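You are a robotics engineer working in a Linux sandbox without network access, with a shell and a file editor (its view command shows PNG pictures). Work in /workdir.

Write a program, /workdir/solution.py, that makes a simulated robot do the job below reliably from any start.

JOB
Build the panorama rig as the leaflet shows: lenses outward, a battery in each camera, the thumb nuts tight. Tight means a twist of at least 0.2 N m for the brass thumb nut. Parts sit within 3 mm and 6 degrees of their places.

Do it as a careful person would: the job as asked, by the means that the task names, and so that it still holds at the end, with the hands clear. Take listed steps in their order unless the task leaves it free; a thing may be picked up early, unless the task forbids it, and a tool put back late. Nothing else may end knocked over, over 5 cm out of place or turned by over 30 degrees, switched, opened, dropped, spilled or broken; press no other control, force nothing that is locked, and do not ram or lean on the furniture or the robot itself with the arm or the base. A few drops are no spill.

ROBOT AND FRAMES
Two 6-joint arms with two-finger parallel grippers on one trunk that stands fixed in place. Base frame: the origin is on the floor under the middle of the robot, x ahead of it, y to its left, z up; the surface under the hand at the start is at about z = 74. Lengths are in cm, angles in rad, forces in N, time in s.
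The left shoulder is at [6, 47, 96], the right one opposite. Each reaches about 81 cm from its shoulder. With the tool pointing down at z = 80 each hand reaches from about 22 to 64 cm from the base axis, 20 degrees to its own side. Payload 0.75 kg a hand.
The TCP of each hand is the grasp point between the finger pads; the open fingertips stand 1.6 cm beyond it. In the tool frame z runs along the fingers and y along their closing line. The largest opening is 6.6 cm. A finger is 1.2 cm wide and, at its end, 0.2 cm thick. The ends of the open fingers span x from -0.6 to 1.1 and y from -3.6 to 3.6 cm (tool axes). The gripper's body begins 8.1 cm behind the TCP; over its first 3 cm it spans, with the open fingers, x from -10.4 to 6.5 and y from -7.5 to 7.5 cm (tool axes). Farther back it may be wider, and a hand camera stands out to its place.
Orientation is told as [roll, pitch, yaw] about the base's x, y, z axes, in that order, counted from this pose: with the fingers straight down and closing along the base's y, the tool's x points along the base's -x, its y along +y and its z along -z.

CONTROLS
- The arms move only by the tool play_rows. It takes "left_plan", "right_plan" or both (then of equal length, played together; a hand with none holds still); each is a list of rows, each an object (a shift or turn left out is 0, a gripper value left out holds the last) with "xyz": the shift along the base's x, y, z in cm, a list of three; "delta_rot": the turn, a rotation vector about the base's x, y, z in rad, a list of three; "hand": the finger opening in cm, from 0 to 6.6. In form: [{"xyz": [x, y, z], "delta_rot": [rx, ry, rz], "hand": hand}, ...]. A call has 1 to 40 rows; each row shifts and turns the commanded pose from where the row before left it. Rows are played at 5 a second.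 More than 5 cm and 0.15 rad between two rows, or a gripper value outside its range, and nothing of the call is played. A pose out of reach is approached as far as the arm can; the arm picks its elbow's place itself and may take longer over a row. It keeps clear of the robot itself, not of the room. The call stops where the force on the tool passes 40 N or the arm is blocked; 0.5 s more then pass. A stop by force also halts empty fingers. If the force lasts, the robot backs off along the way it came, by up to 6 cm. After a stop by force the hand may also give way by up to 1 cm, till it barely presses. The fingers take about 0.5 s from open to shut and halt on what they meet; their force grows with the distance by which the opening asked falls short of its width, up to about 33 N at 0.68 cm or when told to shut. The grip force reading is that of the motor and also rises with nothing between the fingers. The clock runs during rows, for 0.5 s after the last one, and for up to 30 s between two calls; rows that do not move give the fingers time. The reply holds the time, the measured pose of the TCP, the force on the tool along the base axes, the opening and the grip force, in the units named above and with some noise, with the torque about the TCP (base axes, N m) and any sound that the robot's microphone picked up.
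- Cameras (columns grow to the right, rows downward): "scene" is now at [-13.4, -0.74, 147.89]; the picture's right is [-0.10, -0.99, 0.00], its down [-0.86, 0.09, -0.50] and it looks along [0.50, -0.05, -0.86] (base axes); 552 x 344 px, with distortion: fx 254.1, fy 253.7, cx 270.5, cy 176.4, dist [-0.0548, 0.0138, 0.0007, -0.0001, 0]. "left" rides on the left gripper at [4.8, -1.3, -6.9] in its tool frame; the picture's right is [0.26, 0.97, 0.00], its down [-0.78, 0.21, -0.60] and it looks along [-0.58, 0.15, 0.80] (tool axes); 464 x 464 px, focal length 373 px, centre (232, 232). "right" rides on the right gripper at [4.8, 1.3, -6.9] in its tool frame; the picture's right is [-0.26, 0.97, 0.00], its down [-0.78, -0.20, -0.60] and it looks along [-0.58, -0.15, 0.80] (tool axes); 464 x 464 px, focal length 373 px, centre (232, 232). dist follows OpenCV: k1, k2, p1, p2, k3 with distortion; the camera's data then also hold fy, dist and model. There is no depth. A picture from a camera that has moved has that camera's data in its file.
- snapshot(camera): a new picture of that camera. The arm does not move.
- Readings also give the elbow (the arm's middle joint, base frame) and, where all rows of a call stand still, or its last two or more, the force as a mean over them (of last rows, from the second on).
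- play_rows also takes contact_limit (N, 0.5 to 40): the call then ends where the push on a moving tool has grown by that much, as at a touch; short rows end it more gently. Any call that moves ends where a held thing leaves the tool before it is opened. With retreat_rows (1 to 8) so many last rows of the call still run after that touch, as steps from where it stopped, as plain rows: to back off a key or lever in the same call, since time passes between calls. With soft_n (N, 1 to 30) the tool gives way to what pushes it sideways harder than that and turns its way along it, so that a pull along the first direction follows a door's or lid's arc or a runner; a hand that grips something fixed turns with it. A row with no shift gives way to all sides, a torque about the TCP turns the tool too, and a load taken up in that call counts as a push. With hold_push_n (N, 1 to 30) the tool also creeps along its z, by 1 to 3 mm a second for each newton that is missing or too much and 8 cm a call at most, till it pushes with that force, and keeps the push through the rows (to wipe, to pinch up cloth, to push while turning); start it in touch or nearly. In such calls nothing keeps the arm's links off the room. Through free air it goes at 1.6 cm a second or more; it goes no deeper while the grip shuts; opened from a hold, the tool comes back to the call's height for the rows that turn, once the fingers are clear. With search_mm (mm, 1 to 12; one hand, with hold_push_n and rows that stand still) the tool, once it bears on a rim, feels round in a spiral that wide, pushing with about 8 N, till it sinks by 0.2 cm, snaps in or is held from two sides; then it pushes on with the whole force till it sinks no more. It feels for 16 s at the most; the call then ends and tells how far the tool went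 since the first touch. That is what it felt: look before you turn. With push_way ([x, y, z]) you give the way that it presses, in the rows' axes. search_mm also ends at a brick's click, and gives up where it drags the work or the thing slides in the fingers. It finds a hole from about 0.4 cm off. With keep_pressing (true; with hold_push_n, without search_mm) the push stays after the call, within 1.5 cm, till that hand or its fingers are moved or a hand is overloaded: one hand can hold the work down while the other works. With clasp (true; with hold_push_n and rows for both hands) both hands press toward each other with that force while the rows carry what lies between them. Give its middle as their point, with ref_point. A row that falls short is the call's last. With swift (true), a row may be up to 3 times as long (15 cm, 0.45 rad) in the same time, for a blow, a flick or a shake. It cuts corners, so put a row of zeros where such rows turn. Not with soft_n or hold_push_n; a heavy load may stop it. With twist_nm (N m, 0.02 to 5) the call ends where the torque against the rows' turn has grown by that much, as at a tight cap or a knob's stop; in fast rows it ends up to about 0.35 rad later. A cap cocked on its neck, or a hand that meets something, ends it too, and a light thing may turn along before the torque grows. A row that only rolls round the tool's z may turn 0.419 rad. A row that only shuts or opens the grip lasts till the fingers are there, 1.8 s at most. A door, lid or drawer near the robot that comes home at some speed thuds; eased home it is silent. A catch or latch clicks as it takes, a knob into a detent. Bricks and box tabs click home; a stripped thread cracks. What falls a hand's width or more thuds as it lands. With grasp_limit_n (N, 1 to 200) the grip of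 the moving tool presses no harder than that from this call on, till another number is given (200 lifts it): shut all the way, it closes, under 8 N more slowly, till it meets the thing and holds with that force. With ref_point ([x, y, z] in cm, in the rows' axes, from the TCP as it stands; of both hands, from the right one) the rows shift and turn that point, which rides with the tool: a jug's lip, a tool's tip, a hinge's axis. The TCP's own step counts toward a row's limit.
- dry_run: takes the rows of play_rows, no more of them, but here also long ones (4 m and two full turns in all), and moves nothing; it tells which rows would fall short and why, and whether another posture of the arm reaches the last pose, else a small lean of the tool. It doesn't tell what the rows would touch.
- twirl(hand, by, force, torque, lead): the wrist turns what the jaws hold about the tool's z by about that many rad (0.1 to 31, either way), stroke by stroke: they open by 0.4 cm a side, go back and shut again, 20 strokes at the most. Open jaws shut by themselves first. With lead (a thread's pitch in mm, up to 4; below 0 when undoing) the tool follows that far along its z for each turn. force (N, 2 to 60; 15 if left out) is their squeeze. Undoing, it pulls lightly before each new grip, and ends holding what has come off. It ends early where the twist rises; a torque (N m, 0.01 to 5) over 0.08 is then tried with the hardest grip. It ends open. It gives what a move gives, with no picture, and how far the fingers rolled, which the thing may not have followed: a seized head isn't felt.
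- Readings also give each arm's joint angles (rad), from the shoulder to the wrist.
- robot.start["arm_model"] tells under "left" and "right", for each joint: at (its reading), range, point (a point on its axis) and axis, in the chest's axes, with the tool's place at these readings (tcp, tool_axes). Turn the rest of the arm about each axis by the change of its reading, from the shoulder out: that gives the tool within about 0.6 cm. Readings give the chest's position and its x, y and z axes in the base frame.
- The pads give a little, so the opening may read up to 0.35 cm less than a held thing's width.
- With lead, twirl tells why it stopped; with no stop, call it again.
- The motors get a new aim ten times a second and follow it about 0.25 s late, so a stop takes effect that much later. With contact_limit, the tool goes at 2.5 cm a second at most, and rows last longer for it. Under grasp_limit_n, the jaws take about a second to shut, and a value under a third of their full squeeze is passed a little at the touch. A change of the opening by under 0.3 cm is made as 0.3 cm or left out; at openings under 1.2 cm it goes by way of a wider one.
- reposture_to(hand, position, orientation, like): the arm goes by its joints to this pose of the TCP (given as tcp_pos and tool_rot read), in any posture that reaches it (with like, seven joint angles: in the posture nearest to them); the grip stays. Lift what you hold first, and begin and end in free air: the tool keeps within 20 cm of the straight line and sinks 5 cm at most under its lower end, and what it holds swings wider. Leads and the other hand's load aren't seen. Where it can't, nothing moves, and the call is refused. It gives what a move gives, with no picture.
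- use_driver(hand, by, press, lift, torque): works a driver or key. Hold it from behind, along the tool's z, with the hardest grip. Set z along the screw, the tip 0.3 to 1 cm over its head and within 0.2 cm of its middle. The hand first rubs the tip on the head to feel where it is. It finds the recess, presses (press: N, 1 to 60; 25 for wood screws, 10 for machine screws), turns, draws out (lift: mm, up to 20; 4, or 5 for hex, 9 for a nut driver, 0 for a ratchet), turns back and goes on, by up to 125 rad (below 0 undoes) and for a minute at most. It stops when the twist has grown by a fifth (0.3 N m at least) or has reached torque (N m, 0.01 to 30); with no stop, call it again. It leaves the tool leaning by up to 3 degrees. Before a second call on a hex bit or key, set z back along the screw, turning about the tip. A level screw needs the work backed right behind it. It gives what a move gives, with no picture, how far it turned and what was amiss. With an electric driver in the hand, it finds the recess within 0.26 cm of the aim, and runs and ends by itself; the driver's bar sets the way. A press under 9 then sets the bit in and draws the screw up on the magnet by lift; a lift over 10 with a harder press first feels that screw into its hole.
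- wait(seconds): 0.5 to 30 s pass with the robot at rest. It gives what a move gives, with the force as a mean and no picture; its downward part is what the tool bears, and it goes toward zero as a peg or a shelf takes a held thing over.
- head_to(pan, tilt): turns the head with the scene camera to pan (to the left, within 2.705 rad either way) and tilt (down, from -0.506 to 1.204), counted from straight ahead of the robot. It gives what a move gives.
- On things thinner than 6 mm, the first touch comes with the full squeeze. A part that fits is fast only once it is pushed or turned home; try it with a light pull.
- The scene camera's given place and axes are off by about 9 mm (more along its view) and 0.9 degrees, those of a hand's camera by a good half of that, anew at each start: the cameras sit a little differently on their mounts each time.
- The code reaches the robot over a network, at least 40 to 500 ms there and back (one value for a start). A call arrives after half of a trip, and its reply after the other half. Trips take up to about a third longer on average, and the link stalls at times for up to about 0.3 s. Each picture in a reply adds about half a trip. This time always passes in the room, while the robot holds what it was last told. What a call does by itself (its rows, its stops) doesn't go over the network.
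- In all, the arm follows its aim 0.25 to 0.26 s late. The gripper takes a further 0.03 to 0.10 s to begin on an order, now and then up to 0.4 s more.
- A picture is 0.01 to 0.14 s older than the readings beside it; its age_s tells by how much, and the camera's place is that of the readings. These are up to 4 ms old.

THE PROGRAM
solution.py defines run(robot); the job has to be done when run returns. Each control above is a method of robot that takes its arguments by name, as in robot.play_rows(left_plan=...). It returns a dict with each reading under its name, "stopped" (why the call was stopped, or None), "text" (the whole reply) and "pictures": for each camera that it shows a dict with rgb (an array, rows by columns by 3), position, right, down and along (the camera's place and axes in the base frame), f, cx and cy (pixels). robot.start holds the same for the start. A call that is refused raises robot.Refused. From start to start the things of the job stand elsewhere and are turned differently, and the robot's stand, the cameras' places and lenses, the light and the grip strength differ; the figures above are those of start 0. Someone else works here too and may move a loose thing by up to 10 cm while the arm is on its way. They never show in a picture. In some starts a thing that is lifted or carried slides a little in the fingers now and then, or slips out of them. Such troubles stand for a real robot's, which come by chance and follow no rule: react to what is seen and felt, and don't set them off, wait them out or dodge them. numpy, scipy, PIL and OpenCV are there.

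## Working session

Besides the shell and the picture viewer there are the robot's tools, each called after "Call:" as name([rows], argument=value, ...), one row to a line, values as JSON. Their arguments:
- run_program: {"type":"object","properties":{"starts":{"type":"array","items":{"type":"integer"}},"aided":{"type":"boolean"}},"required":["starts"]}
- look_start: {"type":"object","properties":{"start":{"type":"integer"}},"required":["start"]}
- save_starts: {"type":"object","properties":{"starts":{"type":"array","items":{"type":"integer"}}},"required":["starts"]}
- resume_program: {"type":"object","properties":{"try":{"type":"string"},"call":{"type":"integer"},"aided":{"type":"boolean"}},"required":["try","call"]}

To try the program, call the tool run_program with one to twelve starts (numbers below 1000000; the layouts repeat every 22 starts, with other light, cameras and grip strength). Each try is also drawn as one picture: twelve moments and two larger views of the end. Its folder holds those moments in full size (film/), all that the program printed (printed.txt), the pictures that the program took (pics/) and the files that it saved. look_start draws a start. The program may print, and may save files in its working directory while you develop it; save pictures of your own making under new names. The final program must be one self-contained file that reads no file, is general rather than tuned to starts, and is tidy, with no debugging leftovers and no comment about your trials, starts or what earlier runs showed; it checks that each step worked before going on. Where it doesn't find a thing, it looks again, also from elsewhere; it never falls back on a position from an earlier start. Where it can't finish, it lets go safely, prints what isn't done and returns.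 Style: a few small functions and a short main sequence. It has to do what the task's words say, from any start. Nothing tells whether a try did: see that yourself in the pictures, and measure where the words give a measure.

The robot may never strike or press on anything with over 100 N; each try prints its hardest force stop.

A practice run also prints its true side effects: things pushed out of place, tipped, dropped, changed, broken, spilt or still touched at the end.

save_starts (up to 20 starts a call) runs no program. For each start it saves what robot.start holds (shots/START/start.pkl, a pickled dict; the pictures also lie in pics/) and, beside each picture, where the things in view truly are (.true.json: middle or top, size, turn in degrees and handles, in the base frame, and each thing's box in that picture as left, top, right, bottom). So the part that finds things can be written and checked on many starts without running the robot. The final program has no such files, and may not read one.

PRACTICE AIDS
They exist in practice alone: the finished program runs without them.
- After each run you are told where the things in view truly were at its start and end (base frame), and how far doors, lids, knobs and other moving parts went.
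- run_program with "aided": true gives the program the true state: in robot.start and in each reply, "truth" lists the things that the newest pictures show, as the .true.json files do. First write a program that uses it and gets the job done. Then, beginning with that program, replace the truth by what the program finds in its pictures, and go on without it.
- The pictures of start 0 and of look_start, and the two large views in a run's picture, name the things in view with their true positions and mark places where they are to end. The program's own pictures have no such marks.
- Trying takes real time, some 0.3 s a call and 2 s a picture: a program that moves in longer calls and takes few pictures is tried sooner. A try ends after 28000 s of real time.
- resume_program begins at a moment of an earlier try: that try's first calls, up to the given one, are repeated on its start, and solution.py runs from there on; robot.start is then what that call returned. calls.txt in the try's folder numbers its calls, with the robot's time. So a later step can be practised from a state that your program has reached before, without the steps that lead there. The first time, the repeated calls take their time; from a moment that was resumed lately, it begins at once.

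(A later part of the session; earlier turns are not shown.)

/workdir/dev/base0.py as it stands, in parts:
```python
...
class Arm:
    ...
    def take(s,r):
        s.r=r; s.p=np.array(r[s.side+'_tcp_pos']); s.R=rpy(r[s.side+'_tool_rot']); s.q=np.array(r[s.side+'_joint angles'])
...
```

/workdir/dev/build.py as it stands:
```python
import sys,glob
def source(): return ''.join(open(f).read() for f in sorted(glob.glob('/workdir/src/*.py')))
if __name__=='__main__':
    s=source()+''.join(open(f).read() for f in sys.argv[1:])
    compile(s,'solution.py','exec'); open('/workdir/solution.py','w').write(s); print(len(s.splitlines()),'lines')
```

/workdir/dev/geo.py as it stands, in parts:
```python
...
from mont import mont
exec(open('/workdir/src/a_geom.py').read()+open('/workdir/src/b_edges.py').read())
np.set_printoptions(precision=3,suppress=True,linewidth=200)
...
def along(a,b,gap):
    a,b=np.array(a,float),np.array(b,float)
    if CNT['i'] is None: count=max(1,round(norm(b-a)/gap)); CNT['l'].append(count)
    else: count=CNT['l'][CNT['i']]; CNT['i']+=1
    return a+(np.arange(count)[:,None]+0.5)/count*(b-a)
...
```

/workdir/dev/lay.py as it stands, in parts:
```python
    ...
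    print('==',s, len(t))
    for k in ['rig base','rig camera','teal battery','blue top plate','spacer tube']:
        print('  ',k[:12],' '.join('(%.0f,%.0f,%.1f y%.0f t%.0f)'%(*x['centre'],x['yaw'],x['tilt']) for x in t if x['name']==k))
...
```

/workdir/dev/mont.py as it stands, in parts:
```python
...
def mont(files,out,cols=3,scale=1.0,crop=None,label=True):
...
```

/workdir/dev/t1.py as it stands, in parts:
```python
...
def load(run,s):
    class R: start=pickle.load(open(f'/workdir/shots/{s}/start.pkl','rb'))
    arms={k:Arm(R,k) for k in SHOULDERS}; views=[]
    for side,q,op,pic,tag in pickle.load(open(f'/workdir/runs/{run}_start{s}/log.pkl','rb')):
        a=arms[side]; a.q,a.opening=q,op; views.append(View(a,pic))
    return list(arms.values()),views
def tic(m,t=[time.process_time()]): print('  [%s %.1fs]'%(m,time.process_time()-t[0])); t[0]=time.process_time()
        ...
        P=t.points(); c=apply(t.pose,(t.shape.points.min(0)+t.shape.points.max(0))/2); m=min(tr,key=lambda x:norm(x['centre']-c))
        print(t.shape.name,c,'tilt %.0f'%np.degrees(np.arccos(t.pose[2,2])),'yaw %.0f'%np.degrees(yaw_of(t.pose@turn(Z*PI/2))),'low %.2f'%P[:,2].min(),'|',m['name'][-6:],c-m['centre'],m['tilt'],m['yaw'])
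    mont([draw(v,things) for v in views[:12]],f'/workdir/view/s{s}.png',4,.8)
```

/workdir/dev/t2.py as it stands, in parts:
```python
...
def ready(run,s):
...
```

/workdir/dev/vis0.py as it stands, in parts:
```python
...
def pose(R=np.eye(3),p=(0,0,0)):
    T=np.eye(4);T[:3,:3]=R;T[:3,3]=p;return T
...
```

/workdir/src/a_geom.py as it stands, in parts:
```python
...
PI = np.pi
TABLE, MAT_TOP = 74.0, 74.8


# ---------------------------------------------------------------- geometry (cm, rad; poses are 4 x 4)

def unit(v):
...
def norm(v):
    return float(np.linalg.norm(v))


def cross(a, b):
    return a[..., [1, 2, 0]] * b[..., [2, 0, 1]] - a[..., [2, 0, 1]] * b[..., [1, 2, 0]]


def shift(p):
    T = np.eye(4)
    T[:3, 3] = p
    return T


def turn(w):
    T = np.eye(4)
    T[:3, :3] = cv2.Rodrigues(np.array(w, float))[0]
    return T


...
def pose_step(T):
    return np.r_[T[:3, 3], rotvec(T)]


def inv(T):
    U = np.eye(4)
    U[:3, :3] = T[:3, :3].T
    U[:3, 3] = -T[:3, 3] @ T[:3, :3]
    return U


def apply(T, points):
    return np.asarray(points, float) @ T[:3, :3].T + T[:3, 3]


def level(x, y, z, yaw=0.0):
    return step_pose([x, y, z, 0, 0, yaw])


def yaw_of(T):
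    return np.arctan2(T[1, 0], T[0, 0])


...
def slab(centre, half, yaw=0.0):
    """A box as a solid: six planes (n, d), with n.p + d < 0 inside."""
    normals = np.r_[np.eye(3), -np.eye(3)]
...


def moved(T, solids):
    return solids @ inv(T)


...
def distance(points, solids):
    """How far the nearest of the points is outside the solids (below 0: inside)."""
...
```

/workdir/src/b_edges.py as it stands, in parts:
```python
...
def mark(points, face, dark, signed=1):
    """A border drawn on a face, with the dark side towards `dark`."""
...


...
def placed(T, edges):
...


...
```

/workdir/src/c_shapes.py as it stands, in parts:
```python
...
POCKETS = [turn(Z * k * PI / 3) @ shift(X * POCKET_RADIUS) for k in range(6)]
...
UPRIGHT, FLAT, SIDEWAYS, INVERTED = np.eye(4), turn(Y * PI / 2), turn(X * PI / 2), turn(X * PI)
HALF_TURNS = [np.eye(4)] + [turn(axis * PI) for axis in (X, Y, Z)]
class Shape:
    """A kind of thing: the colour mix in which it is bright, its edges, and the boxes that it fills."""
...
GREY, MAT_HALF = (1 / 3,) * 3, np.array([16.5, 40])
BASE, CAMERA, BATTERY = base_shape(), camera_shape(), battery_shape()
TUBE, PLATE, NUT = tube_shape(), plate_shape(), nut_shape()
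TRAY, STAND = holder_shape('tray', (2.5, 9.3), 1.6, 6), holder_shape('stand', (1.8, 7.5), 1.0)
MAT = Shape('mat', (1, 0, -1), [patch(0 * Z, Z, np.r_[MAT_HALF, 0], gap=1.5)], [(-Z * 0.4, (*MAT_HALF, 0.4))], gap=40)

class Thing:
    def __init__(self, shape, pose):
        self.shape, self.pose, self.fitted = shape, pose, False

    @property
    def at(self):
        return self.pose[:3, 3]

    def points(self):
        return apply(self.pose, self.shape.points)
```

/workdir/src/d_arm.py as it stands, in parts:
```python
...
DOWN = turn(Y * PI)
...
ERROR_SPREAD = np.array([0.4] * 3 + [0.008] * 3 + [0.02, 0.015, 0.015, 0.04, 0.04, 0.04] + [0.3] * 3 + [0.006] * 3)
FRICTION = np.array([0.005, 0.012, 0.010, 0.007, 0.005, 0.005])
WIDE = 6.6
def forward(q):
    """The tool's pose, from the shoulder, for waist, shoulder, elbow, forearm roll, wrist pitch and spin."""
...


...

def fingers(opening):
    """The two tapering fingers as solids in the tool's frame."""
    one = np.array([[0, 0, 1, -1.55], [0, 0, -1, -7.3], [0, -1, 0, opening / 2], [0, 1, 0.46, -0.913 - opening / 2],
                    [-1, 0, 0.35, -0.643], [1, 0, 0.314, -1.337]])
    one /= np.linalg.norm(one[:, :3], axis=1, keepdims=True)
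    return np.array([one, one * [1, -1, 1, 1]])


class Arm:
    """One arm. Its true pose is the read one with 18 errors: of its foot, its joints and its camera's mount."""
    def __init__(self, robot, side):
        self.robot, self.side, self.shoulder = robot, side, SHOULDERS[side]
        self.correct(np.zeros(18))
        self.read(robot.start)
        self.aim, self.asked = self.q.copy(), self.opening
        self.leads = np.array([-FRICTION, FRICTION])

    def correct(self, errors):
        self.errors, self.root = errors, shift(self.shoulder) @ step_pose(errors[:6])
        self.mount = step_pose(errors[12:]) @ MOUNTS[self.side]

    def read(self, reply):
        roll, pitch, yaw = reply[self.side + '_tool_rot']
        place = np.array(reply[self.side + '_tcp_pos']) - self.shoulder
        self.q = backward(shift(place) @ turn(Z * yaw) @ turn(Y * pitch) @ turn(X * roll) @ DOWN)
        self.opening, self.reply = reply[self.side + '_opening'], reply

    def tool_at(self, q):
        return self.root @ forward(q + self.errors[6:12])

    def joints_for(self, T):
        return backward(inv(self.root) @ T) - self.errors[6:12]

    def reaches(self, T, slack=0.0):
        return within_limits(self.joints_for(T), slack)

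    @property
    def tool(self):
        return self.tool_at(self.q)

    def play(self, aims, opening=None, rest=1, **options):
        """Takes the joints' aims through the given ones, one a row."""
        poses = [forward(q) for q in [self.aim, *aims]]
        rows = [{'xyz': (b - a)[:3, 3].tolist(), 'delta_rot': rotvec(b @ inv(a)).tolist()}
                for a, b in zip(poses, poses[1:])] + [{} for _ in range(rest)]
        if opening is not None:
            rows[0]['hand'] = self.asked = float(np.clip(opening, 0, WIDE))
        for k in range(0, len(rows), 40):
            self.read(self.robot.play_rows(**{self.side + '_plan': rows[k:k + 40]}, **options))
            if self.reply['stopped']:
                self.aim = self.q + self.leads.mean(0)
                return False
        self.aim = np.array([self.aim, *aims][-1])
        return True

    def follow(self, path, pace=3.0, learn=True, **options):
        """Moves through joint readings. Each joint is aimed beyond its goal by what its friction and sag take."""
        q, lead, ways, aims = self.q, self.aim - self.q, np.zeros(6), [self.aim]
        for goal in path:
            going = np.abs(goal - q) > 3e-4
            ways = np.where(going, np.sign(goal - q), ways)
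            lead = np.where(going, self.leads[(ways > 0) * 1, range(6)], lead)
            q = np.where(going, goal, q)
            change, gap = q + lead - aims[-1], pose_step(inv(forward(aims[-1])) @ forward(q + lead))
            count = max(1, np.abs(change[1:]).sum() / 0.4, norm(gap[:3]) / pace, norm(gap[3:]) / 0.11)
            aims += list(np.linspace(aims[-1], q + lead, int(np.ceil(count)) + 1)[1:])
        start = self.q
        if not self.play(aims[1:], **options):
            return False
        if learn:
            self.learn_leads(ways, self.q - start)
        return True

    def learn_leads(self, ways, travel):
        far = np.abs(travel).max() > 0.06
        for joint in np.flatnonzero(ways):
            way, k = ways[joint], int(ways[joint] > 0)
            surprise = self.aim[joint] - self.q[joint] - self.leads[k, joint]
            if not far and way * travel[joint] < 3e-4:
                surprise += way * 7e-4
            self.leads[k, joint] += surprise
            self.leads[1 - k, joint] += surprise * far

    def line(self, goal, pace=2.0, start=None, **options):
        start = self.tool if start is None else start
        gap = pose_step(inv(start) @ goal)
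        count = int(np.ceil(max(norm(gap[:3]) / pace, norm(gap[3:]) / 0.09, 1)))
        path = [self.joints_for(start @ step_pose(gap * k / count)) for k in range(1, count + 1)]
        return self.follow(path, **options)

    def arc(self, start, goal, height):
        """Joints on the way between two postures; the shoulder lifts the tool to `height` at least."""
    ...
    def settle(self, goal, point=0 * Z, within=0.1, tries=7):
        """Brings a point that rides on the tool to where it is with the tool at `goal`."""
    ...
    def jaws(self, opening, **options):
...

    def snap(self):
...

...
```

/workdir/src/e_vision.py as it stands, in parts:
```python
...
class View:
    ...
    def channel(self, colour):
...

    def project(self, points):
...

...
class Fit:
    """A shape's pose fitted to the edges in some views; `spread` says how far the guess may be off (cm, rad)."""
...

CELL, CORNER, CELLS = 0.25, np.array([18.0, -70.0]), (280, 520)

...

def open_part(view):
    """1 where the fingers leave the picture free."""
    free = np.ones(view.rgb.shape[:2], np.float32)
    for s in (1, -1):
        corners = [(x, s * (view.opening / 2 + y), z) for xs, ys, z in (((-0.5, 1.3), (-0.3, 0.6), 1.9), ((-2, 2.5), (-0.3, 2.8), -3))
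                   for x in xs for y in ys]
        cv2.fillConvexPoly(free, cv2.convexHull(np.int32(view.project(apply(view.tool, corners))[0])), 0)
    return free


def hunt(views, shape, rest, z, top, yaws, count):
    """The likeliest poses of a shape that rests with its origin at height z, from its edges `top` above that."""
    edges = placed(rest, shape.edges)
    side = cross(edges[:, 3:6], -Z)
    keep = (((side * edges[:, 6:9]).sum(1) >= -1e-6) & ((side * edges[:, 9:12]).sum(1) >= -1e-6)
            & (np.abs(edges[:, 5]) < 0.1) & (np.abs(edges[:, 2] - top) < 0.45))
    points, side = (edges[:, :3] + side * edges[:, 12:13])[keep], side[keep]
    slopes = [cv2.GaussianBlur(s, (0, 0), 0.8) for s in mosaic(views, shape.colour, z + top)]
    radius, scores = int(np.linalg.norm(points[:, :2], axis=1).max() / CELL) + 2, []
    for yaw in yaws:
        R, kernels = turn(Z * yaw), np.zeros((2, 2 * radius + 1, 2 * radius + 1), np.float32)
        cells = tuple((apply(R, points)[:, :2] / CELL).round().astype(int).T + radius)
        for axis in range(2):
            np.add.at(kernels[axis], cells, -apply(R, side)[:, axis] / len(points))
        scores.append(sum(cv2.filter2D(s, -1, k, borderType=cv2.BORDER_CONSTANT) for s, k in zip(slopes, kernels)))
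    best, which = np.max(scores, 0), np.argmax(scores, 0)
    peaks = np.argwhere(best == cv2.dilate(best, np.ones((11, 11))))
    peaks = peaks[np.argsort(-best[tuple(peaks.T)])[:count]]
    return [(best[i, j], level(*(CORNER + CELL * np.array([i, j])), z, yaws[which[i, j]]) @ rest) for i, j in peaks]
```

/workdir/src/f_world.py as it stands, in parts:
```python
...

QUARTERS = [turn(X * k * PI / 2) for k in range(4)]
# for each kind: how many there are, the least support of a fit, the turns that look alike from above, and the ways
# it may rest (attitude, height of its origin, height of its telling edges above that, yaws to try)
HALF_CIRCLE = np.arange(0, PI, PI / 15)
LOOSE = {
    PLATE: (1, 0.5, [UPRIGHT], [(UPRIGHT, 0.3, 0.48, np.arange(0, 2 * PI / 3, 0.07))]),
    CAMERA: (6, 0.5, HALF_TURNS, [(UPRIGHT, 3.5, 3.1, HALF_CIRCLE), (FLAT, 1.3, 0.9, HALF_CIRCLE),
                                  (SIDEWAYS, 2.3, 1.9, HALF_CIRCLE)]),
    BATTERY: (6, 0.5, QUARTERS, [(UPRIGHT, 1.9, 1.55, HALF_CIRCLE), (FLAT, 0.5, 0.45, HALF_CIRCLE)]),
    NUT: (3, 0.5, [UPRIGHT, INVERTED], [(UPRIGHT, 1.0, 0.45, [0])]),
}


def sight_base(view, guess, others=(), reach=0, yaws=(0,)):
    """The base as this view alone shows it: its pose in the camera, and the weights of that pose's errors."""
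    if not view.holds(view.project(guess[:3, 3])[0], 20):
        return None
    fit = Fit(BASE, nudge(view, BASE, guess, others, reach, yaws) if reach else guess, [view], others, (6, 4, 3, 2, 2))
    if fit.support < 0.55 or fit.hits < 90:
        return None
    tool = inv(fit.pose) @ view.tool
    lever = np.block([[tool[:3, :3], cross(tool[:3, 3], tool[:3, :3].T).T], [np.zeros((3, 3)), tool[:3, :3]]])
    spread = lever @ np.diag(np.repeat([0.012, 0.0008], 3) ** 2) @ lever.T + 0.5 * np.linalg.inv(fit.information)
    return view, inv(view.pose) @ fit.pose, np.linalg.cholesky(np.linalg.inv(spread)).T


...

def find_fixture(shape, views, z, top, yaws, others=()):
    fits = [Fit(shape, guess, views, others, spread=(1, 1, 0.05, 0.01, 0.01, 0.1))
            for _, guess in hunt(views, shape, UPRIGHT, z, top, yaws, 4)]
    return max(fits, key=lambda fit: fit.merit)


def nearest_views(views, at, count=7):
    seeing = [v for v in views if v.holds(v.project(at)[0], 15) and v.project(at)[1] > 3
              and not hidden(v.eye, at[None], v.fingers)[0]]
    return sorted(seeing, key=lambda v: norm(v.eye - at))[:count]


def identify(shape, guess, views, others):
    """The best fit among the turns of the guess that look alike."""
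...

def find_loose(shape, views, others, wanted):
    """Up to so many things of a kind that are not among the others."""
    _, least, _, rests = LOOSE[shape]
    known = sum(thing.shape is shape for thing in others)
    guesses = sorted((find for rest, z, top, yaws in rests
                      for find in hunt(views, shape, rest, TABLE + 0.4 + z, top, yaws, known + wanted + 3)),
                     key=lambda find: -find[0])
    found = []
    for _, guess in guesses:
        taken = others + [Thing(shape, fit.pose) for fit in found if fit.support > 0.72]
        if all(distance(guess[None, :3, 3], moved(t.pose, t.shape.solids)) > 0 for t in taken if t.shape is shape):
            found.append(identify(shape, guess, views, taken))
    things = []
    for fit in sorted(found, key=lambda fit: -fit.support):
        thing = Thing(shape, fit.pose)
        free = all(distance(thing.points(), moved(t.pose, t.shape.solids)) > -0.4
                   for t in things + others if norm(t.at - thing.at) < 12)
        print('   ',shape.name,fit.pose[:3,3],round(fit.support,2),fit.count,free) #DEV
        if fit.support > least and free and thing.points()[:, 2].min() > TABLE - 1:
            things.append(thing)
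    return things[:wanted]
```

```bash
cd /workdir && cat > dev/t3.py <<'E'
from t2 import *
def colour_mosaic(views,z):
    tot=np.zeros(CELLS+(3,));cnt=np.zeros(CELLS)
    cells=np.array([[0,CELL,CORNER[0]],[CELL,0,CORNER[1]],[0,0,z],[0,0,1]])
    for view in views:
        lens=np.array([[view.f,0,view.centre[0]],[0,view.f,view.centre[1]],[0,0,1]]); warp=lens@(inv(view.pose)@cells)[:3]
        flat,free=(cv2.warpPerspective(image,warp,CELLS[::-1],flags=cv2.INTER_LINEAR|cv2.WARP_INVERSE_MAP) for image in((view.rgb/view.light).astype(np.float32),open_part(view)))
        depth=warp[2,0]*np.arange(CELLS[1])+warp[2,1]*np.arange(CELLS[0])[:,None]+warp[2,2]
        w=free*np.clip((60-depth)/25,0,1)*(depth>5); tot+=flat*w[...,None]; cnt+=w
    return tot/(cnt[...,None]+1e-3)
if __name__=='__main__':
    ims=[]
    for s in (0,2,4,13):
        arms,views,B=ready('009',s); print(s,B[:3,3],np.degrees(yaw_of(B)))
        M=colour_mosaic(views,75.2); ims.append(np.clip(M*180,0,255).astype(np.uint8)[::-1,::-1,::-1].copy())
        tr=json.load(open(f'/workdir/shots/{s}/pics/000_scene.true.json'))['things']
        for t in tr:
            if t['name'] in('rig camera','teal battery'):
                M=colour_mosaic(views,t['foot_top_z'][1]-.3); i,j=((np.array(t['centre'][:2])-CORNER)/CELL).round().astype(int)
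                print('  ',t['name'],t['centre'],t['tilt'],M[i-1:i+2,j-1:j+2].mean((0,1)))
    mont(ims,'view/a.png',2,1.4)
E
python3 dev/t3.py
```

```text
0 [48.68 -7.26 74.8 ] 29.7530644230362
   rig camera [45.4, 22.1, 78.1] 0 [0.12 0.12 0.12]
   teal battery [43.4, 10.4, 76.5] 0 [0.4  0.75 0.77]
   rig camera [60.5, 22.6, 78.1] 0 [0.23 0.24 0.24]
   teal battery [37.1, 28.7, 76.5] 0 [0.4  0.82 0.85]
   rig camera [32.0, -15.6, 78.1] 0 [0.28 0.29 0.29]
   teal battery [39.8, 19.6, 76.5] 0 [0.49 0.72 0.73]
   rig camera [51.9, 28.9, 78.1] 0 [0.32 0.33 0.34]
   teal battery [29.5, -1.9, 76.5] 0 [0.31 0.65 0.67]
   rig camera [65.3, 13.7, 75.5] 80 [0.29 0.28 0.27]
   teal battery [58.1, 15.3, 76.5] 0 [0.42 0.9  0.93]
   rig camera [29.6, 2.9, 78.1] 0 [0.19 0.2  0.2 ]
   teal battery [36.8, 5.7, 76.5] 0 [0.4  0.74 0.76]
2 [53.1  -7.02 74.8 ] 30.009417089112205
   rig camera [46.6, 28.3, 78.1] 0 [0.22 0.22 0.23]
   teal battery [68.8, 18.3, 75.6] 90 [0.43 0.93 0.97]
   rig camera [60.8, 38.6, 77.3] 0 [0.05 0.06 0.06]
   teal battery [35.0, -3.6, 76.5] 0 [0.37 0.81 0.86]
   rig camera [50.6, 11.4, 78.1] 0 [0.08 0.08 0.08]
   teal battery [35.9, 32.8, 76.5] 0 [0.46 0.93 0.98]
   rig camera [57.1, 26.9, 78.1] 0 [0.25 0.26 0.27]
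   teal battery [31.2, 28.2, 75.7] 0 [0.45 0.95 1.  ]
   rig camera [59.9, 20.4, 78.1] 0 [0.15 0.15 0.16]
   teal battery [44.5, 13.3, 76.5] 0 [0.41 0.88 0.93]
   rig camera [65.4, 7.9, 78.1] 0 [0.19 0.2  0.2 ]
   teal battery [56.4, 12.4, 76.5] 0 [0.42 0.9  0.95]
4 [52.34 -9.16 74.8 ] 28.498456747716997
   rig camera [49.2, 25.5, 78.1] 0 [0.2 0.2 0.2]
   teal battery [42.1, 33.2, 74.5] 90 [0.42 0.42 0.42]
   rig camera [66.1, 23.7, 78.1] 0 [0.24 0.24 0.23]
   teal battery [63.9, 14.3, 76.5] 0 [0.64 0.87 0.9 ]
   rig camera [38.4, -6.4, 78.1] 0 [0.21 0.2  0.2 ]
   teal battery [55.0, 3.0, 76.5] 0 [0.6  0.79 0.77]
   rig camera [56.5, 23.4, 78.1] 0 [0.11 0.11 0.1 ]
   teal battery [54.1, 29.2, 76.5] 0 [0.33 0.63 0.65]
   rig camera [56.6, 10.8, 78.1] 0 [0.14 0.14 0.14]
   teal battery [36.8, -0.7, 76.5] 0 [0.42 0.71 0.7 ]
   rig camera [62.8, 35.3, 76.3] 90 [0.53 0.41 0.37]
   teal battery [30.5, -16.4, 76.1] 18 [0.39 0.81 0.81]
13 [54.   -0.83 74.8 ] 27.284415402897846
   rig camera [47.8, 32.5, 78.1] 0 [0.28 0.3  0.3 ]
   teal battery [34.3, 31.1, 76.5] 0 [0.53 0.78 0.8 ]
   rig camera [31.6, 18.6, 77.3] 0 [0.24 0.24 0.23]
   teal battery [46.0, 20.9, 76.5] 0 [0.66 0.79 0.76]
   rig camera [63.1, 23.7, 78.1] 0 [0.33 0.35 0.34]
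   teal battery [63.7, 41.6, 76.1] 19 [0.56 0.73 0.77]
   rig camera [58.0, 33.6, 78.1] 0 [0.32 0.34 0.35]
   teal battery [30.4, 1.4, 74.5] 90 [0.44 0.61 0.61]
   rig camera [65.2, 33.8, 78.1] 0 [0.28 0.31 0.31]
   teal battery [50.0, 38.0, 76.5] 0 [0.69 0.78 0.78]
   rig camera [56.3, 42.4, 77.7] 13 [0.56 0.59 0.59]
   teal battery [31.2, 10.1, 74.5] 90 [0.36 0.55 0.55]
```

View /workdir/view/a.png

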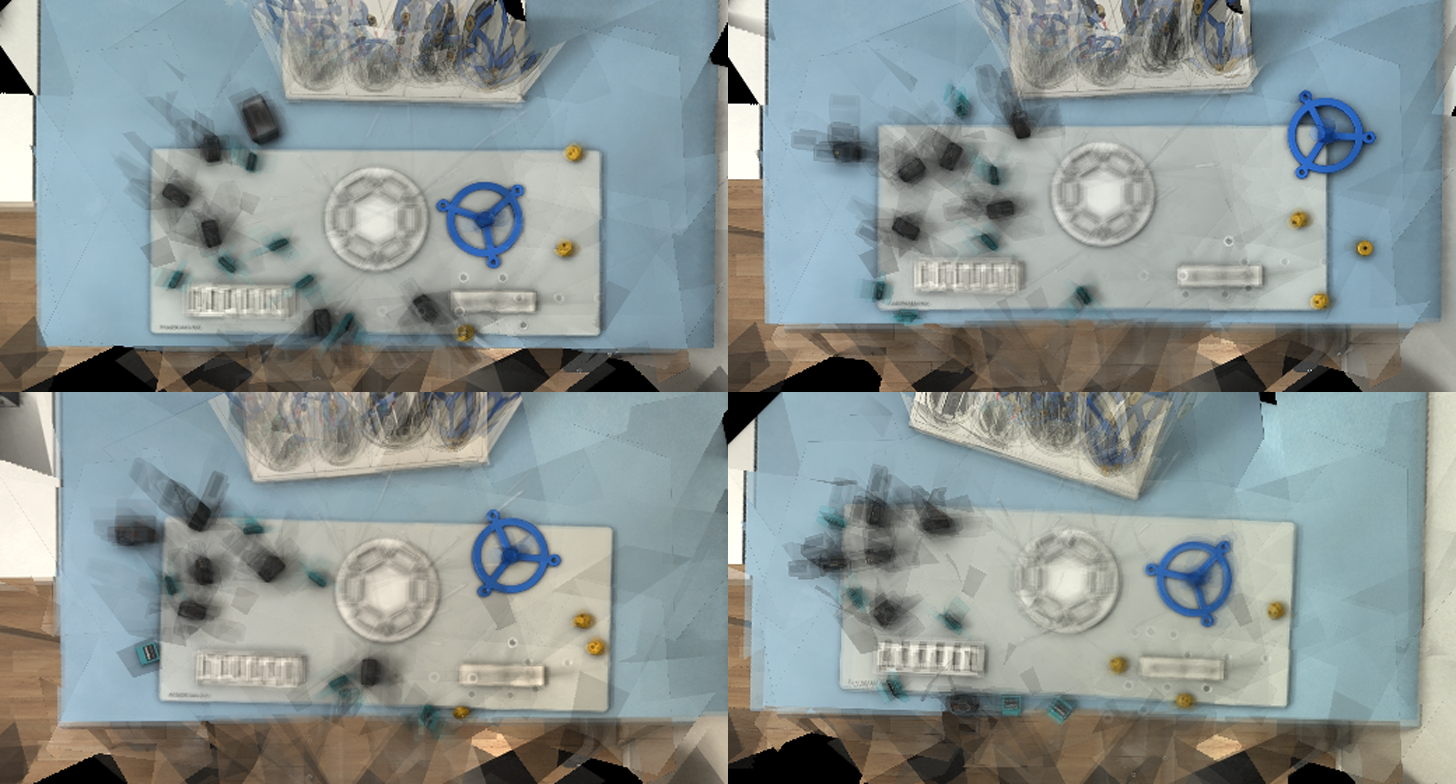

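```bash
cd /workdir && python3 - <<'E'
import re
p='src/e_vision.py'; s=open(p).read()
i=s.index("CELL, CORNER, CELLS")
s=s[:i]+'''def open_part(view):
    """1 where the fingers leave the picture free."""
    free = np.ones(view.rgb.shape[:2], np.float32)
    corners = np.array([*itertools.product((-0.5, 1.3), (-0.3, 0.6), [1.9]), *itertools.product((-2, 2.5), (-0.3, 2.8), [-3])])
    for s in (1, -1):
        finger = apply(view.tool, (corners + Y * view.opening / 2) * [1, s, 1])
        cv2.fillConvexPoly(free, cv2.convexHull(np.int32(view.project(finger)[0])), 0)
    return free


def mosaic(views, z, layers):
    """The mean over the views of layers(the picture as seen from above at height z)."""
    total, count = 0, 0.3
    cells = np.array([[0, CELL, CORNER[0]], [CELL, 0, CORNER[1]], [0, 0, z], [0, 0, 1]])
    for view in views:
        lens = np.array([[view.f, 0, view.centre[0]], [0, view.f, view.centre[1]], [0, 0, 1]])
        warp = np.float32(lens @ (inv(view.pose) @ cells)[:3])

        def flat(image):
            return cv2.warpPerspective(image, warp, CELLS[::-1], flags=cv2.INTER_LINEAR | cv2.WARP_INVERSE_MAP)

        depth = warp[2, 0] * GRID[1] + (warp[2, 1] * GRID[0] + warp[2, 2])
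        weight = cv2.erode(flat(open_part(view)), np.ones((3, 3))) * np.clip((60 - depth) / 25, 0, 1) * (depth > 5)
        total, count = total + layers(view, flat) * weight, count + weight
    return total / count


def hunt(views, shape, rest, z, top, yaws, count, where=1.0):
    """The likeliest poses of a shape that rests with its origin at height z, from its edges `top` above that."""
    def slopes(view, flat):
        image = flat(cv2.blur(view.channel(shape.colour), (3, 3)))
        both = np.array([cv2.Sobel(image, cv2.CV_32F, *d) for d in ((0, 1), (1, 0))]) / 8
        return both / (np.hypot(*both) + 0.04)

    edges = placed(rest, shape.edges)
    side = cross(edges[:, 3:6], -Z)
    keep = (((side * edges[:, 6:9]).sum(1) >= -1e-6) & ((side * edges[:, 9:12]).sum(1) >= -1e-6)
            & (np.abs(edges[:, 5]) < 0.1) & (np.abs(edges[:, 2] - top) < 0.45))
    points, side = (edges[:, :3] + side * edges[:, 12:13])[keep], side[keep]
    maps = [cv2.GaussianBlur(s, (0, 0), 0.8) for s in mosaic(views, z + top, slopes)]
    radius, scores = int(np.linalg.norm(points[:, :2], axis=1).max() / CELL) + 2, []
    for yaw in yaws:
        R, kernels = turn(Z * yaw), np.zeros((2, 2 * radius + 1, 2 * radius + 1), np.float32)
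        cells = tuple((apply(R, points)[:, :2] / CELL).round().astype(int).T + radius)
        for axis in range(2):
            np.add.at(kernels[axis], cells, -apply(R, side)[:, axis] / len(points))
        scores.append(sum(cv2.filter2D(m, -1, k, borderType=cv2.BORDER_CONSTANT) for m, k in zip(maps, kernels)))
    best, which = np.max(scores, 0) * where, np.argmax(scores, 0)
    peaks = np.argwhere(best == cv2.dilate(best, np.ones((9, 9))))
    peaks = peaks[np.argsort(-best[tuple(peaks.T)])[:count]]
    return [(best[i, j], level(*PLACES[i, j], z, yaws[which[i, j]]) @ rest) for i, j in peaks if best[i, j] > 0.01]
'''
open(p,'w').write(s)
p='src/a_geom.py'; s=open(p).read()
s=s.replace('''TABLE, MAT_TOP = 74.0, 74.8
''','''TABLE, MAT_TOP = 74.0, 74.8
CELL, CORNER, CELLS = 0.25, np.array([18.0, -70.0]), (280, 520)  # the grid of all maps of the table
GRID = np.indices(CELLS, np.float32)
PLACES = CORNER + CELL * np.moveaxis(GRID, 0, -1)
''')
s+='''

def inside(pose, low, high):
    """The map of the cells that lie in a rectangle of the pose's frame."""
    local = (PLACES - pose[:2, 3]) @ pose[:2, :2]
    return ((local > low) & (local < high)).all(-1)
'''
open(p,'w').write(s)
p='src/c_shapes.py'; s=open(p).read()
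s=s.replace('''

class Thing:''','''LEAFLET = Shape('leaflet', (1, 0, -1), [mark(along(Y * -21, Y * 21, 0.5), Z, -X)], [((8, 0, 15), (8.3, 21.5, 15))], gap=40)


class Thing:''')
open(p,'w').write(s)
p='src/f_world.py'; s=open(p).read()
i=s.index("QUARTERS ="); j=s.index("def sight_base")
s=s[:i]+'''QUARTERS = [turn(X * k * PI / 2) for k in range(4)]
HALF_CIRCLE = np.arange(0, PI, PI / 15)
# For each kind: how many there are, its least brightness in its own colour mix, the turns that look alike from above,
# and the ways it may rest (attitude, height of its origin, height of its telling edges above that, yaws to try).
LOOSE = {
    PLATE: (1, 0.25, [UPRIGHT], [(UPRIGHT, 0.3, 0.48, np.arange(0, 2 * PI / 3, 0.07))]),
    CAMERA: (6, -0.5, HALF_TURNS, [(UPRIGHT, 3.5, 3.1, HALF_CIRCLE), (FLAT, 1.3, 0.9, HALF_CIRCLE),
                                   (SIDEWAYS, 2.3, 1.9, HALF_CIRCLE)]),
    BATTERY: (6, 0.17, QUARTERS, [(UPRIGHT, 1.9, 1.55, HALF_CIRCLE), (FLAT, 0.5, 0.45, HALF_CIRCLE)]),
    NUT: (3, 0.22, [UPRIGHT, INVERTED], [(UPRIGHT, 1.0, 0.45, [0])]),
}


'''+s[j:]
i=s.index("def find_fixture"); j=s.index("def nearest_views")
s=s[:i]+'''def find_fixtures(views, base):
    """The mat, the leaflet behind it, and the tray and the stand on it."""
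    def best(shape, z, top, yaws, where):
        fits = [Fit(shape, guess, views, [base], spread=(1, 1, 0.05, 0.01, 0.01, 0.1))
                for _, guess in hunt(views, shape, UPRIGHT, z, top, yaws, 3, where)]
        return Thing(shape, max(fits, key=lambda fit: fit.merit).pose)

    yaws = np.linspace(-0.14, 0.14, 15)
    mat = best(MAT, MAT_TOP, 0, yaws, 1.0)
    return [mat, best(LEAFLET, TABLE + 0.3, 0, np.arange(-0.6, 0.6, 0.02), inside(mat.pose, (18, -25), (45, 25))),
            best(TRAY, MAT_TOP, 1.6, yaws, inside(mat.pose, -MAT_HALF, MAT_HALF)),
            best(STAND, MAT_TOP, 1.0, yaws, inside(mat.pose, -MAT_HALF, MAT_HALF))]


'''+s[j:]
i=s.index("def find_loose")
s=s[:i]+'''def find_loose(shape, views, others, wanted, where):
    """Up to so many things of a kind that are not among the others."""
    _, least, _, rests = LOOSE[shape]
    others, guesses, found = list(others), [], []
    for rest, z, top, yaws in rests:
        likeness = mosaic(views, TABLE + 0.4 + z, lambda view, flat: flat(np.float32(view.channel(shape.colour) > least)))
        likeness = cv2.GaussianBlur(likeness, (0, 0), 0.3 * min(shape.size, 3) / CELL)
        guesses += hunt(views, shape, rest, TABLE + 0.4 + z, top, yaws, 2 * wanted + 6, where * likeness)
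    for score, guess in sorted(guesses, key=lambda find: -find[0]):
        taken = others + [Thing(shape, fit.pose) for fit in found if fit.support > 0.72]
        if all(distance(guess[None, :3, 3], moved(t.pose, t.shape.solids)) > 0 for t in taken if t.shape is shape):
            found.append(identify(shape, guess, views, taken))
            found[-1].score=score #DEV
    things = []
    for fit in sorted(found, key=lambda fit: -fit.support):
        thing = Thing(shape, fit.pose)
        free = all(distance(thing.points(), moved(t.pose, t.shape.solids)) > -0.4
                   for t in things + others if norm(t.at - thing.at) < 12)
        if free and fit.support>.35: print('   ',shape.name,fit.pose[:3,3],round(fit.support,2),fit.count,round(fit.score,2)) #DEV
        if fit.support > 0.5 and free and thing.points()[:, 2].min() > TABLE - 1:
            things.append(thing)
    return things[:wanted]
'''
open(p,'w').write(s)
E
cat > dev/t4.py <<'E'
from t2 import *
from t3 import colour_mosaic
def report(things,s):
    tr=json.load(open(f'/workdir/shots/{s}/pics/000_scene.true.json'))['things']
    for t in things:
        if t.shape not in(CAMERA,BATTERY,PLATE): continue
        P=t.points(); c=apply(t.pose,(t.shape.points.min(0)+t.shape.points.max(0))/2); m=min(tr,key=lambda x:norm(x['centre']-c))
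        dy=(np.degrees(yaw_of(t.pose@turn(Z*PI/2)))-m['yaw']+180)%360-180
        if t.shape is BATTERY: dy=(dy+90)%180-90
        dt=np.degrees(np.arccos(t.pose[2,2]))-m['tilt']
        if t.shape is not PLATE and(norm(c-m['centre'])>1.6 or abs(dt)>5 or (abs(dy)>5 and m['tilt']<45)): print('BAD',t.shape.name,c,'low %.2f'%P[:,2].min(),'|',m['name'][-6:],c-m['centre'],m['tilt'],dt,dy)
    print({sh.name:sum(t.shape is sh for t in things) for sh in LOOSE})
if __name__=='__main__':
  cv2.setNumThreads(1)
  for s in sys.argv[2:]:
    arms,views,B=ready(sys.argv[1],s); tic('load'); base=Thing(BASE,B)
    mat,*things=find_fixtures(views,base); things.append(base); tic('fix')
    print([(t.shape.name,apply(inv(mat.pose),t.at),round(np.degrees(yaw_of(inv(mat.pose)@t.pose)))) for t in things])
    where=inside(mat.pose,(-21,-61),(45,61))&~inside(things[0].pose,(0,-22),(40,22))
    for sh in LOOSE:
        things+=find_loose(sh,views,things,LOOSE[sh][0],where); tic(sh.name)
    report(things,s)
E
python3 dev/t4.py 009 0 2 4 13
```

```text
  [load 0.0s]
  [fix 3.2s]
[('leaflet', array([25.83, -4.95, -0.59]), -1), ('tray', array([-10.56,  23.96,  -0.02]), 0), ('stand', array([-10.54, -21.09,  -0.07]), 0), ('base', array([ 3.97, -0.06,  0.05]), 30)]
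    plate [ 48.7  -26.7   74.66] 0.83 1108 0.34
  [plate 1.0s]
    camera [46.14 22.16 78.1 ] 0.83 458 0.22
    camera [ 32.82 -16.11  78.11] 0.82 616 0.21
    camera [61.31 22.01 78.14] 0.81 633 0.21
    camera [52.95 28.46 78.16] 0.81 628 0.28
    camera [30.28  2.41 78.05] 0.79 551 0.17
    camera [64.54 12.69 75.5 ] 0.38 332 0.17
  [camera 2.6s]
    battery [58.91 15.02 76.48] 0.78 477 0.22
    battery [37.51  5.51 76.5 ] 0.76 464 0.29
    battery [44.18 10.2  76.48] 0.65 544 0.28
    battery [37.92 28.58 76.5 ] 0.62 390 0.27
    battery [30.17 -2.01 76.46] 0.62 340 0.15
    battery [40.61 19.39 76.47] 0.6 502 0.28
  [battery 1.6s]
    nut [ 43.28 -40.98  75.67] 0.79 319 0.41
    nut [ 60.41 -42.68  75.67] 0.78 385 0.47
    nut [ 28.59 -23.43  75.64] 0.74 131 0.18
  [nut 0.4s]
{'plate': 1, 'camera': 5, 'battery': 6, 'nut': 3}
  [load 0.0s]
  [fix 2.9s]
[('leaflet', array([22.84, -5.96, -0.68]), 3), ('tray', array([-10.48,  24.01,   0.02]), 0), ('stand', array([-10.47, -20.99,   0.01]), 0), ('base', array([4.01, 0.01, 0.05]), 30)]
    plate [ 63.68 -46.83  74.77] 0.79 1246 0.37
  [plate 1.0s]
    camera [60.63 38.53 77.3 ] 0.88 590 0.35
    camera [47.01 28.06 78.1 ] 0.84 480 0.27
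    camera [65.6   7.56 78.08] 0.84 668 0.29
    camera [59.9  20.07 78.09] 0.84 608 0.23
    camera [57.5  27.08 78.09] 0.83 585 0.21
    camera [50.37 11.27 78.1 ] 0.79 484 0.22
    camera [ 72.98 -27.39  78.09] 0.49 90 0.06
    camera [ 62.07 -48.52  75.9 ] 0.39 300 0.06
  [camera 2.7s]
    battery [35.1  -3.64 76.52] 0.7 453 0.2
    battery [35.99 32.78 76.47] 0.7 390 0.26
    battery [44.62 13.3  76.48] 0.66 531 0.24
    battery [31.29 28.16 75.69] 0.66 366 0.3
    battery [56.48 12.38 76.49] 0.62 479 0.23
    battery [68.9  18.21 75.57] 0.62 451 0.1
  [battery 1.7s]
    nut [ 48.6  -42.02  75.73] 0.81 371 0.42
    nut [ 43.52 -53.85  74.95] 0.78 383 0.3
    nut [ 34.07 -45.94  75.73] 0.73 276 0.43
  [nut 0.4s]
{'plate': 1, 'camera': 6, 'battery': 6, 'nut': 3}
  [load 0.0s]
  [fix 2.9s]
[('leaflet', array([26.03,  3.27, -0.72]), 7), ('tray', array([-10.47,  24.07,   0.01]), 0), ('stand', array([-10.48, -20.96,   0.02]), 0), ('base', array([4.04, 0.03, 0.03]), 30)]
    plate [ 58.67 -31.35  74.69] 0.85 1128 0.32
  [plate 1.0s]
    camera [55.78 23.38 78.12] 0.8 579 0.21
    camera [56.18 11.36 78.11] 0.79 681 0.25
    camera [62.28 35.65 76.27] 0.78 545 0.17
    camera [48.73 25.64 78.08] 0.78 611 0.24
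    camera [65.43 24.33 78.08] 0.76 708 0.27
    camera [37.8  -6.09 78.14] 0.46 298 0.22
  [camera 2.5s]
    battery [63.14 14.69 76.47] 0.72 453 0.25
    battery [41.2  33.43 74.64] 0.72 468 0.07
    battery [ 29.99 -16.31  76.07] 0.7 491 0.19
    battery [54.38  3.3  76.56] 0.63 406 0.3
    battery [36.15 -0.54 76.47] 0.62 417 0.19
    battery [53.26 29.54 76.48] 0.56 453 0.19
  [battery 1.7s]
    nut [ 42.18 -46.44  75.69] 0.72 388 0.46
    nut [ 46.92 -44.03  75.75] 0.69 386 0.42
    nut [ 30.33 -22.57  75.41] 0.51 322 0.18
  [nut 0.5s]
{'plate': 1, 'camera': 5, 'battery': 6, 'nut': 3}
  [load 0.0s]
  [fix 3.0s]
[('leaflet', array([25.37,  8.86, -0.51]), -15), ('tray', array([-10.51,  23.9 ,  -0.  ]), 0), ('stand', array([-10.45, -20.97,   0.08]), 0), ('base', array([4.06, 0.04, 0.02]), 30)]
    plate [ 54.46 -23.35  74.7 ] 0.78 1047 0.21
  [plate 0.9s]
    camera [57.47 41.85 77.81] 0.47 459 0.21
    camera [58.55 32.53 78.1 ] 0.46 508 0.18
    camera [32.11 17.69 77.28] 0.45 445 0.19
    camera [63.98 22.74 78.52] 0.45 517 0.21
    camera [48.22 31.56 77.43] 0.42 345 0.19
    camera [66.19 33.3  77.73] 0.4 364 0.23
  [camera 2.6s]
    battery [30.78  0.9  74.37] 0.54 540 0.05
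    battery [46.84 20.21 76.51] 0.4 481 0.15
    battery [31.91  9.26 74.75] 0.38 502 0.05
    battery [35.18 30.59 76.61] 0.38 380 0.2
  [battery 1.6s]
    nut [ 48.89 -37.8   75.67] 0.76 382 0.39
    nut [ 32.84 -21.5   75.81] 0.62 325 0.36
    nut [39.1  -9.74 75.72] 0.5 374 0.29
  [nut 0.4s]
{'plate': 1, 'camera': 0, 'battery': 1, 'nut': 3}
```

```bash
cd /workdir && python3 - <<'E'
import json
for s in range(20):
    t=json.load(open(f'shots/{s}/pics/000_scene.true.json'))['things']
    print(s,[(x['centre'],x['yaw']) for x in t if x['name']=='rig base'],[(x['centre'][:2],x['yaw']) for x in t if x['name']=='spacer tube'][:2])
p='src/d_arm.py'; s=open(p).read()
s=s.replace("FRICTION = np.array([0.005, 0.012, 0.010, 0.007, 0.005, 0.005])","FRICTION = np.array([0.003, 0.012, 0.008, 0.0025, 0.003, 0.005])")
s=s.replace('''def fingers(opening):''','''def sag(q):
    """How far the joints' aims must lie from their readings to bear the arm's weight."""
    return np.array([0, -0.0004 * norm(forward(q)[:2, 3]), -0.0105, 0, 0, 0])


def fingers(opening):''')
i=s.index("        self.correct(np.zeros(18))"); j=s.index("    def correct")
s=s[:i]+'''        self.load, self.hold = None, None
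        self.correct(np.zeros(18))
        self.read(robot.start)
        self.lose_aim()

'''+s[j:]
s=s.replace('''reply[self.side + '_opening'], reply
''','''reply[self.side + '_opening'], reply
        if self.load:
            self.load.pose = self.tool @ self.hold

    def lose_aim(self):
        """After a call that moved the aim by itself, it is known only roughly."""
        self.aim, self.leads, self.adrift = self.q + sag(self.q), np.array([-FRICTION, FRICTION]), True

    def fix_aim(self):
        """Sets the aim outright, in free air."""
        self.lose_aim()
        T = shift(self.shoulder) @ forward(self.aim) @ DOWN
        angles = np.arctan2(T[2, 1], T[2, 2]), -np.arcsin(T[2, 0]), yaw_of(T)
        try:
            self.read(self.robot.reposture_to(hand=self.side, position=T[:3, 3].tolist(), orientation=list(angles),
                                              like=list(self.reply[self.side + '_joint angles'])))
            self.adrift = False
        except self.robot.Refused:
            pass
''')
s=s.replace("rows[0]['hand'] = self.asked = float","rows[0]['hand'] = float")
s=s.replace("self.aim = self.q + self.leads.mean(0)","self.lose_aim()")
i=s.index("    def follow"); j=s.index("    def line")
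s=s[:i]+'''    def follow(self, path, pace=3.0, learn=True, **options):
        """Moves through joint readings. Each joint is aimed beyond its goal by what its friction and sag take."""
        q, lead, ways, aims = self.q, self.aim - self.q - sag(self.q), np.zeros(6), [self.aim]
        for goal in path:
            going = np.abs(goal - q) > 3e-4
            ways = np.where(going, np.sign(goal - q), ways)
            lead = np.where(going, self.leads[(ways > 0) * 1, range(6)], lead)
            q = np.where(going, goal, q)
            aim = q + lead + sag(q)
            gap = pose_step(inv(forward(aims[-1])) @ forward(aim))
            count = max(1, np.abs(aim - aims[-1])[1:].sum() / 0.4, norm(gap[:3]) / pace, norm(gap[3:]) / 0.11)
            aims += list(np.linspace(aims[-1], aim, int(np.ceil(count)) + 1)[1:])
        start, last = self.q, aims[-1] - aims[-2]
        easing = [aims[-1] - part * last for part in (0.45, 0.15)] if np.abs(last).max() > 0.03 else []
        if not self.play(aims[1:-1] + easing + aims[-1:], **options):
            return False
        if learn:
            self.learn_leads(ways, self.q - start)
        return True

    def learn_leads(self, ways, travel):
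        far, leads = np.abs(travel).max() > 0.06, self.aim - self.q - sag(self.q)
        for joint in np.flatnonzero(ways):
            way, k = ways[joint], int(ways[joint] > 0)
            surprise = leads[joint] - self.leads[k, joint]
            if not far and way * travel[joint] < 3e-4:
                surprise += way * 7e-4
            self.leads[k, joint] += surprise
            self.leads[1 - k, joint] += surprise * far

'''+s[j:]
open(p,'w').write(s)
E
cat > dev/x3.py <<'E'

import pickle
out=open('log.txt','w')
def log(*a): print(*a,file=out,flush=True)
def run(robot):
    np.set_printoptions(precision=2,suppress=True,linewidth=200)
    B,E=pickle.load(open('/workdir/dev/cal_009_0.pkl','rb'))
    l,a=Arm(robot,'left'),Arm(robot,'right'); l.correct(E[0]); a.correct(E[1])
    l.fix_aim(); a.fix_aim(); log(a.adrift,l.adrift,a.reply['time'])
    l.follow([l.joints_for(level(30,38,100)@DOWN)])
    P=B@POCKETS[3]   # at -150 deg; its post is at -180
    best=None
    for flip in(0,PI):
      for lean in(-.3,.3):
        T=P@shift(Z*1.2)@turn(X*lean)@turn(Z*(PI/2+flip))@DOWN@shift([-.35,0,-1.55])
        sol=np.vstack([fingers(4.6),[slab((0,0,-9.15),(2.4,7.6,1.9)),slab((-6.7,0,-10.3),(3.7,2.5,2.2)),slab((5.1,0,-8.5),(1.5,2,1.7))]])
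        pts=apply(B,BASE.points); d=distance(apply(inv(T),pts[pts[:,2]>78]),sol); log(flip,lean,d,a.reaches(T),a.joints_for(T))
        if a.reaches(T) and(best is None or d>best[0]): best=d,T
    T=best[1]; look=T@shift(-Z*9)
    a.follow(a.arc(a.q,a.joints_for(look),92)[1:],opening=4.6); log('look',pose_step(inv(look)@a.tool))
    v=a.snap(); f=Fit(BASE,B,[v]); log('fit',f.support,pose_step(inv(B)@f.pose)); T=f.pose@inv(B)@T
    pre=T@shift(-Z*2); a.line(pre,1.5); log('pre',pose_step(inv(pre)@a.tool))
    for k in range(5):
        a.settle(pre,Z,.02,1); log('settle',pose_step(inv(pre)@a.tool)*10,(a.leads*1e3).round(1).ravel())
    a.line(T,.7); log('at',pose_step(inv(T)@a.tool)*10); a.snap()
    a.jaws(0); log('shut',a.opening,a.reply['right_grip_force'],pose_step(inv(T)@a.tool)*10); v=a.snap(); f=Fit(BASE,B,[v]); log('fit',f.support,pose_step(inv(B)@f.pose))
    for dz in(.7,1.4,2.1,2.8):
        a.line(shift(Z*dz)@T,.7,learn=False); v=a.snap(); f=Fit(BASE,f.pose,[v],reaches=(20,12,8,5,3,2)); log('lift',dz,a.tool[:3,3]-T[:3,3],a.opening,a.reply['right_ft_force'],a.reply['stopped'],'fit',f.support,pose_step(inv(B)@f.pose))
    for dx in(2,4,6.5):
        a.line(shift([dx,dx*.2,1.5])@T,.7,learn=False); v=a.snap(); f=Fit(BASE,f.pose,[v],reaches=(40,30,20,12,8,5,3,2)); log('move',dx,a.tool[:3,3]-T[:3,3],a.opening,a.reply['right_ft_force'],a.reply['stopped'],'fit',f.support,pose_step(inv(B)@f.pose))
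    a.line(shift(Z*(T[2,3]-a.tool[2,3]))@a.tool,.7,learn=False); a.jaws(4.6); a.line(a.tool@shift(-Z*10)); a.snap()
E
python3 dev/build.py dev/x3.py
```

```text
0 [([48.0, -7.0, 79.9], -90.0)] [([33.5, -23.0], -90.0), ([33.5, -28.0], -90.0)]
1 [([49.1, -6.0, 79.9], 8.0)] [([33.5, -23.0], -90.0), ([33.5, -28.0], -90.0)]
2 [([53.0, -7.0, 79.9], -90.0)] [([38.5, -23.0], -90.0), ([38.5, -28.0], -90.0)]
3 [([54.4, -0.9, 79.9], -87.0)] [([40.9, -17.8], -87.0), ([41.2, -22.8], -87.0)]
4 [([52.9, -9.4, 79.9], -92.0)] [([37.9, -24.9], -92.0), ([37.7, -29.9], -92.0)]
5 [([52.0, -6.9, 79.9], -90.0)] [([37.5, -22.9], -90.0), ([37.5, -27.9], -90.0)]
6 [([55.9, -1.1, 79.9], -15.0)] [([38.5, -18.0], -90.0), ([38.5, -23.0], -90.0)]
7 [([53.0, -12.0, 79.9], -90.0)] [([38.5, -28.0], -90.0), ([38.5, -33.0], -90.0)]
8 [([53.0, -2.0, 79.9], -90.0)] [([38.5, -18.0], -90.0), ([38.5, -23.0], -90.0)]
9 [([53.5, -11.6, 79.9], -89.0)] [([39.3, -27.9], -89.0), ([39.4, -32.9], -89.0)]
10 [([47.3, -1.8, 79.9], -90.0)] [([32.7, -17.7], -90.0), ([32.7, -22.7], -90.0)]
11 [([52.9, -0.2, 79.9], -90.0)] [([38.5, -16.2], -90.0), ([38.5, -21.2], -90.0)]
12 [([53.0, -2.0, 79.9], -90.0)] [([38.5, -18.0], -90.0), ([38.5, -23.0], -90.0)]
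13 [([53.6, 0.3, 79.9], -91.0)] [([38.7, -15.3], -91.0), ([38.6, -20.3], -91.0)]
14 [([50.1, -4.7, 79.9], 89.0)] [([33.5, -23.0], -90.0), ([33.5, -28.0], -90.0)]
15 [([48.0, -7.0, 79.9], -90.0)] [([33.5, -23.0], -90.0), ([33.5, -28.0], -90.0)]
16 [([54.8, -4.4, 79.9], -176.0)] [([38.5, -18.0], -90.0), ([38.5, -23.0], -90.0)]
17 [([53.4, 0.2, 79.9], -88.0)] [([39.5, -16.3], -88.0), ([39.7, -21.3], -88.0)]
18 [([48.5, -5.8, 79.9], -89.0)] [([34.2, -22.0], -89.0), ([34.3, -27.0], -89.0)]
19 [([49.0, -6.0, 79.9], -90.0)] [([34.4, -21.9], -90.0), ([34.4, -26.9], -90.0)]
825 lines
```

Call:
run_program(starts=[0])

```text
start 0: the program ran to its end; ended at 38 s after 33 calls; force stops 0; side effects: none; picture: runs/011_start0/film.png
truly, at the start (base frame, cm): rig base middle [48.0, -7.0, 79.9], turned -90.0 degrees; rig camera middle [45.4, 22.1, 78.1], turned 17.0 degrees; teal battery middle [43.4, 10.4, 76.5], turned 116.0 degrees; rig camera middle [60.5, 22.6, 78.1], turned -173.0 degrees; teal battery middle [37.1, 28.7, 76.5], turned 150.0 degrees; rig camera middle [32.0, -15.6, 78.1], turned -147.0 degrees; teal battery middle [39.8, 19.6, 76.5], turned 48.0 degrees; rig camera middle [51.9, 28.9, 78.1], turned -124.0 degrees; teal battery middle [29.5, -1.9, 76.5], turned 156.0 degrees; rig camera middle [65.3, 13.7, 75.5], turned 113.0 degrees; teal battery middle [58.1, 15.3, 76.5], turned 169.0 degrees; rig camera middle [29.6, 2.9, 78.1], turned -173.0 degrees; teal battery middle [36.8, 5.7, 76.5], turned 126.0 degrees; blue top plate middle [47.0, -26.6, 76.2], turned -78.0 degrees; spacer tube middle [33.5, -23.0, 79.5], turned -90.0 degrees; spacer tube middle [33.5, -28.0, 79.5], turned -90.0 degrees
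truly, at the end (base frame, cm): rig base middle [54.1, -6.1, 79.9], turned -90.0 degrees; rig camera middle [45.4, 22.1, 78.1], turned 17.0 degrees; teal battery middle [43.4, 10.4, 76.5], turned 116.0 degrees; rig camera middle [60.5, 22.6, 78.1], turned -173.0 degrees; teal battery middle [37.1, 28.7, 76.5], turned 150.0 degrees; rig camera middle [32.0, -15.6, 78.1], turned -147.0 degrees; teal battery middle [39.8, 19.6, 76.5], turned 48.0 degrees; rig camera middle [51.9, 28.9, 78.1], turned -124.0 degrees; teal battery middle [29.5, -1.9, 76.5], turned 156.0 degrees; rig camera middle [65.3, 13.7, 75.5], turned 113.0 degrees; teal battery middle [58.1, 15.3, 76.5], turned 169.0 degrees; rig camera middle [29.6, 2.9, 78.1], turned -173.0 degrees; teal battery middle [36.8, 5.7, 76.5], turned 126.0 degrees; blue top plate middle [47.0, -26.6, 76.2], turned -78.0 degrees; spacer tube middle [33.5, -23.0, 79.5], turned -90.0 degrees; spacer tube middle [33.5, -28.0, 79.5], turned -90.0 degrees
```

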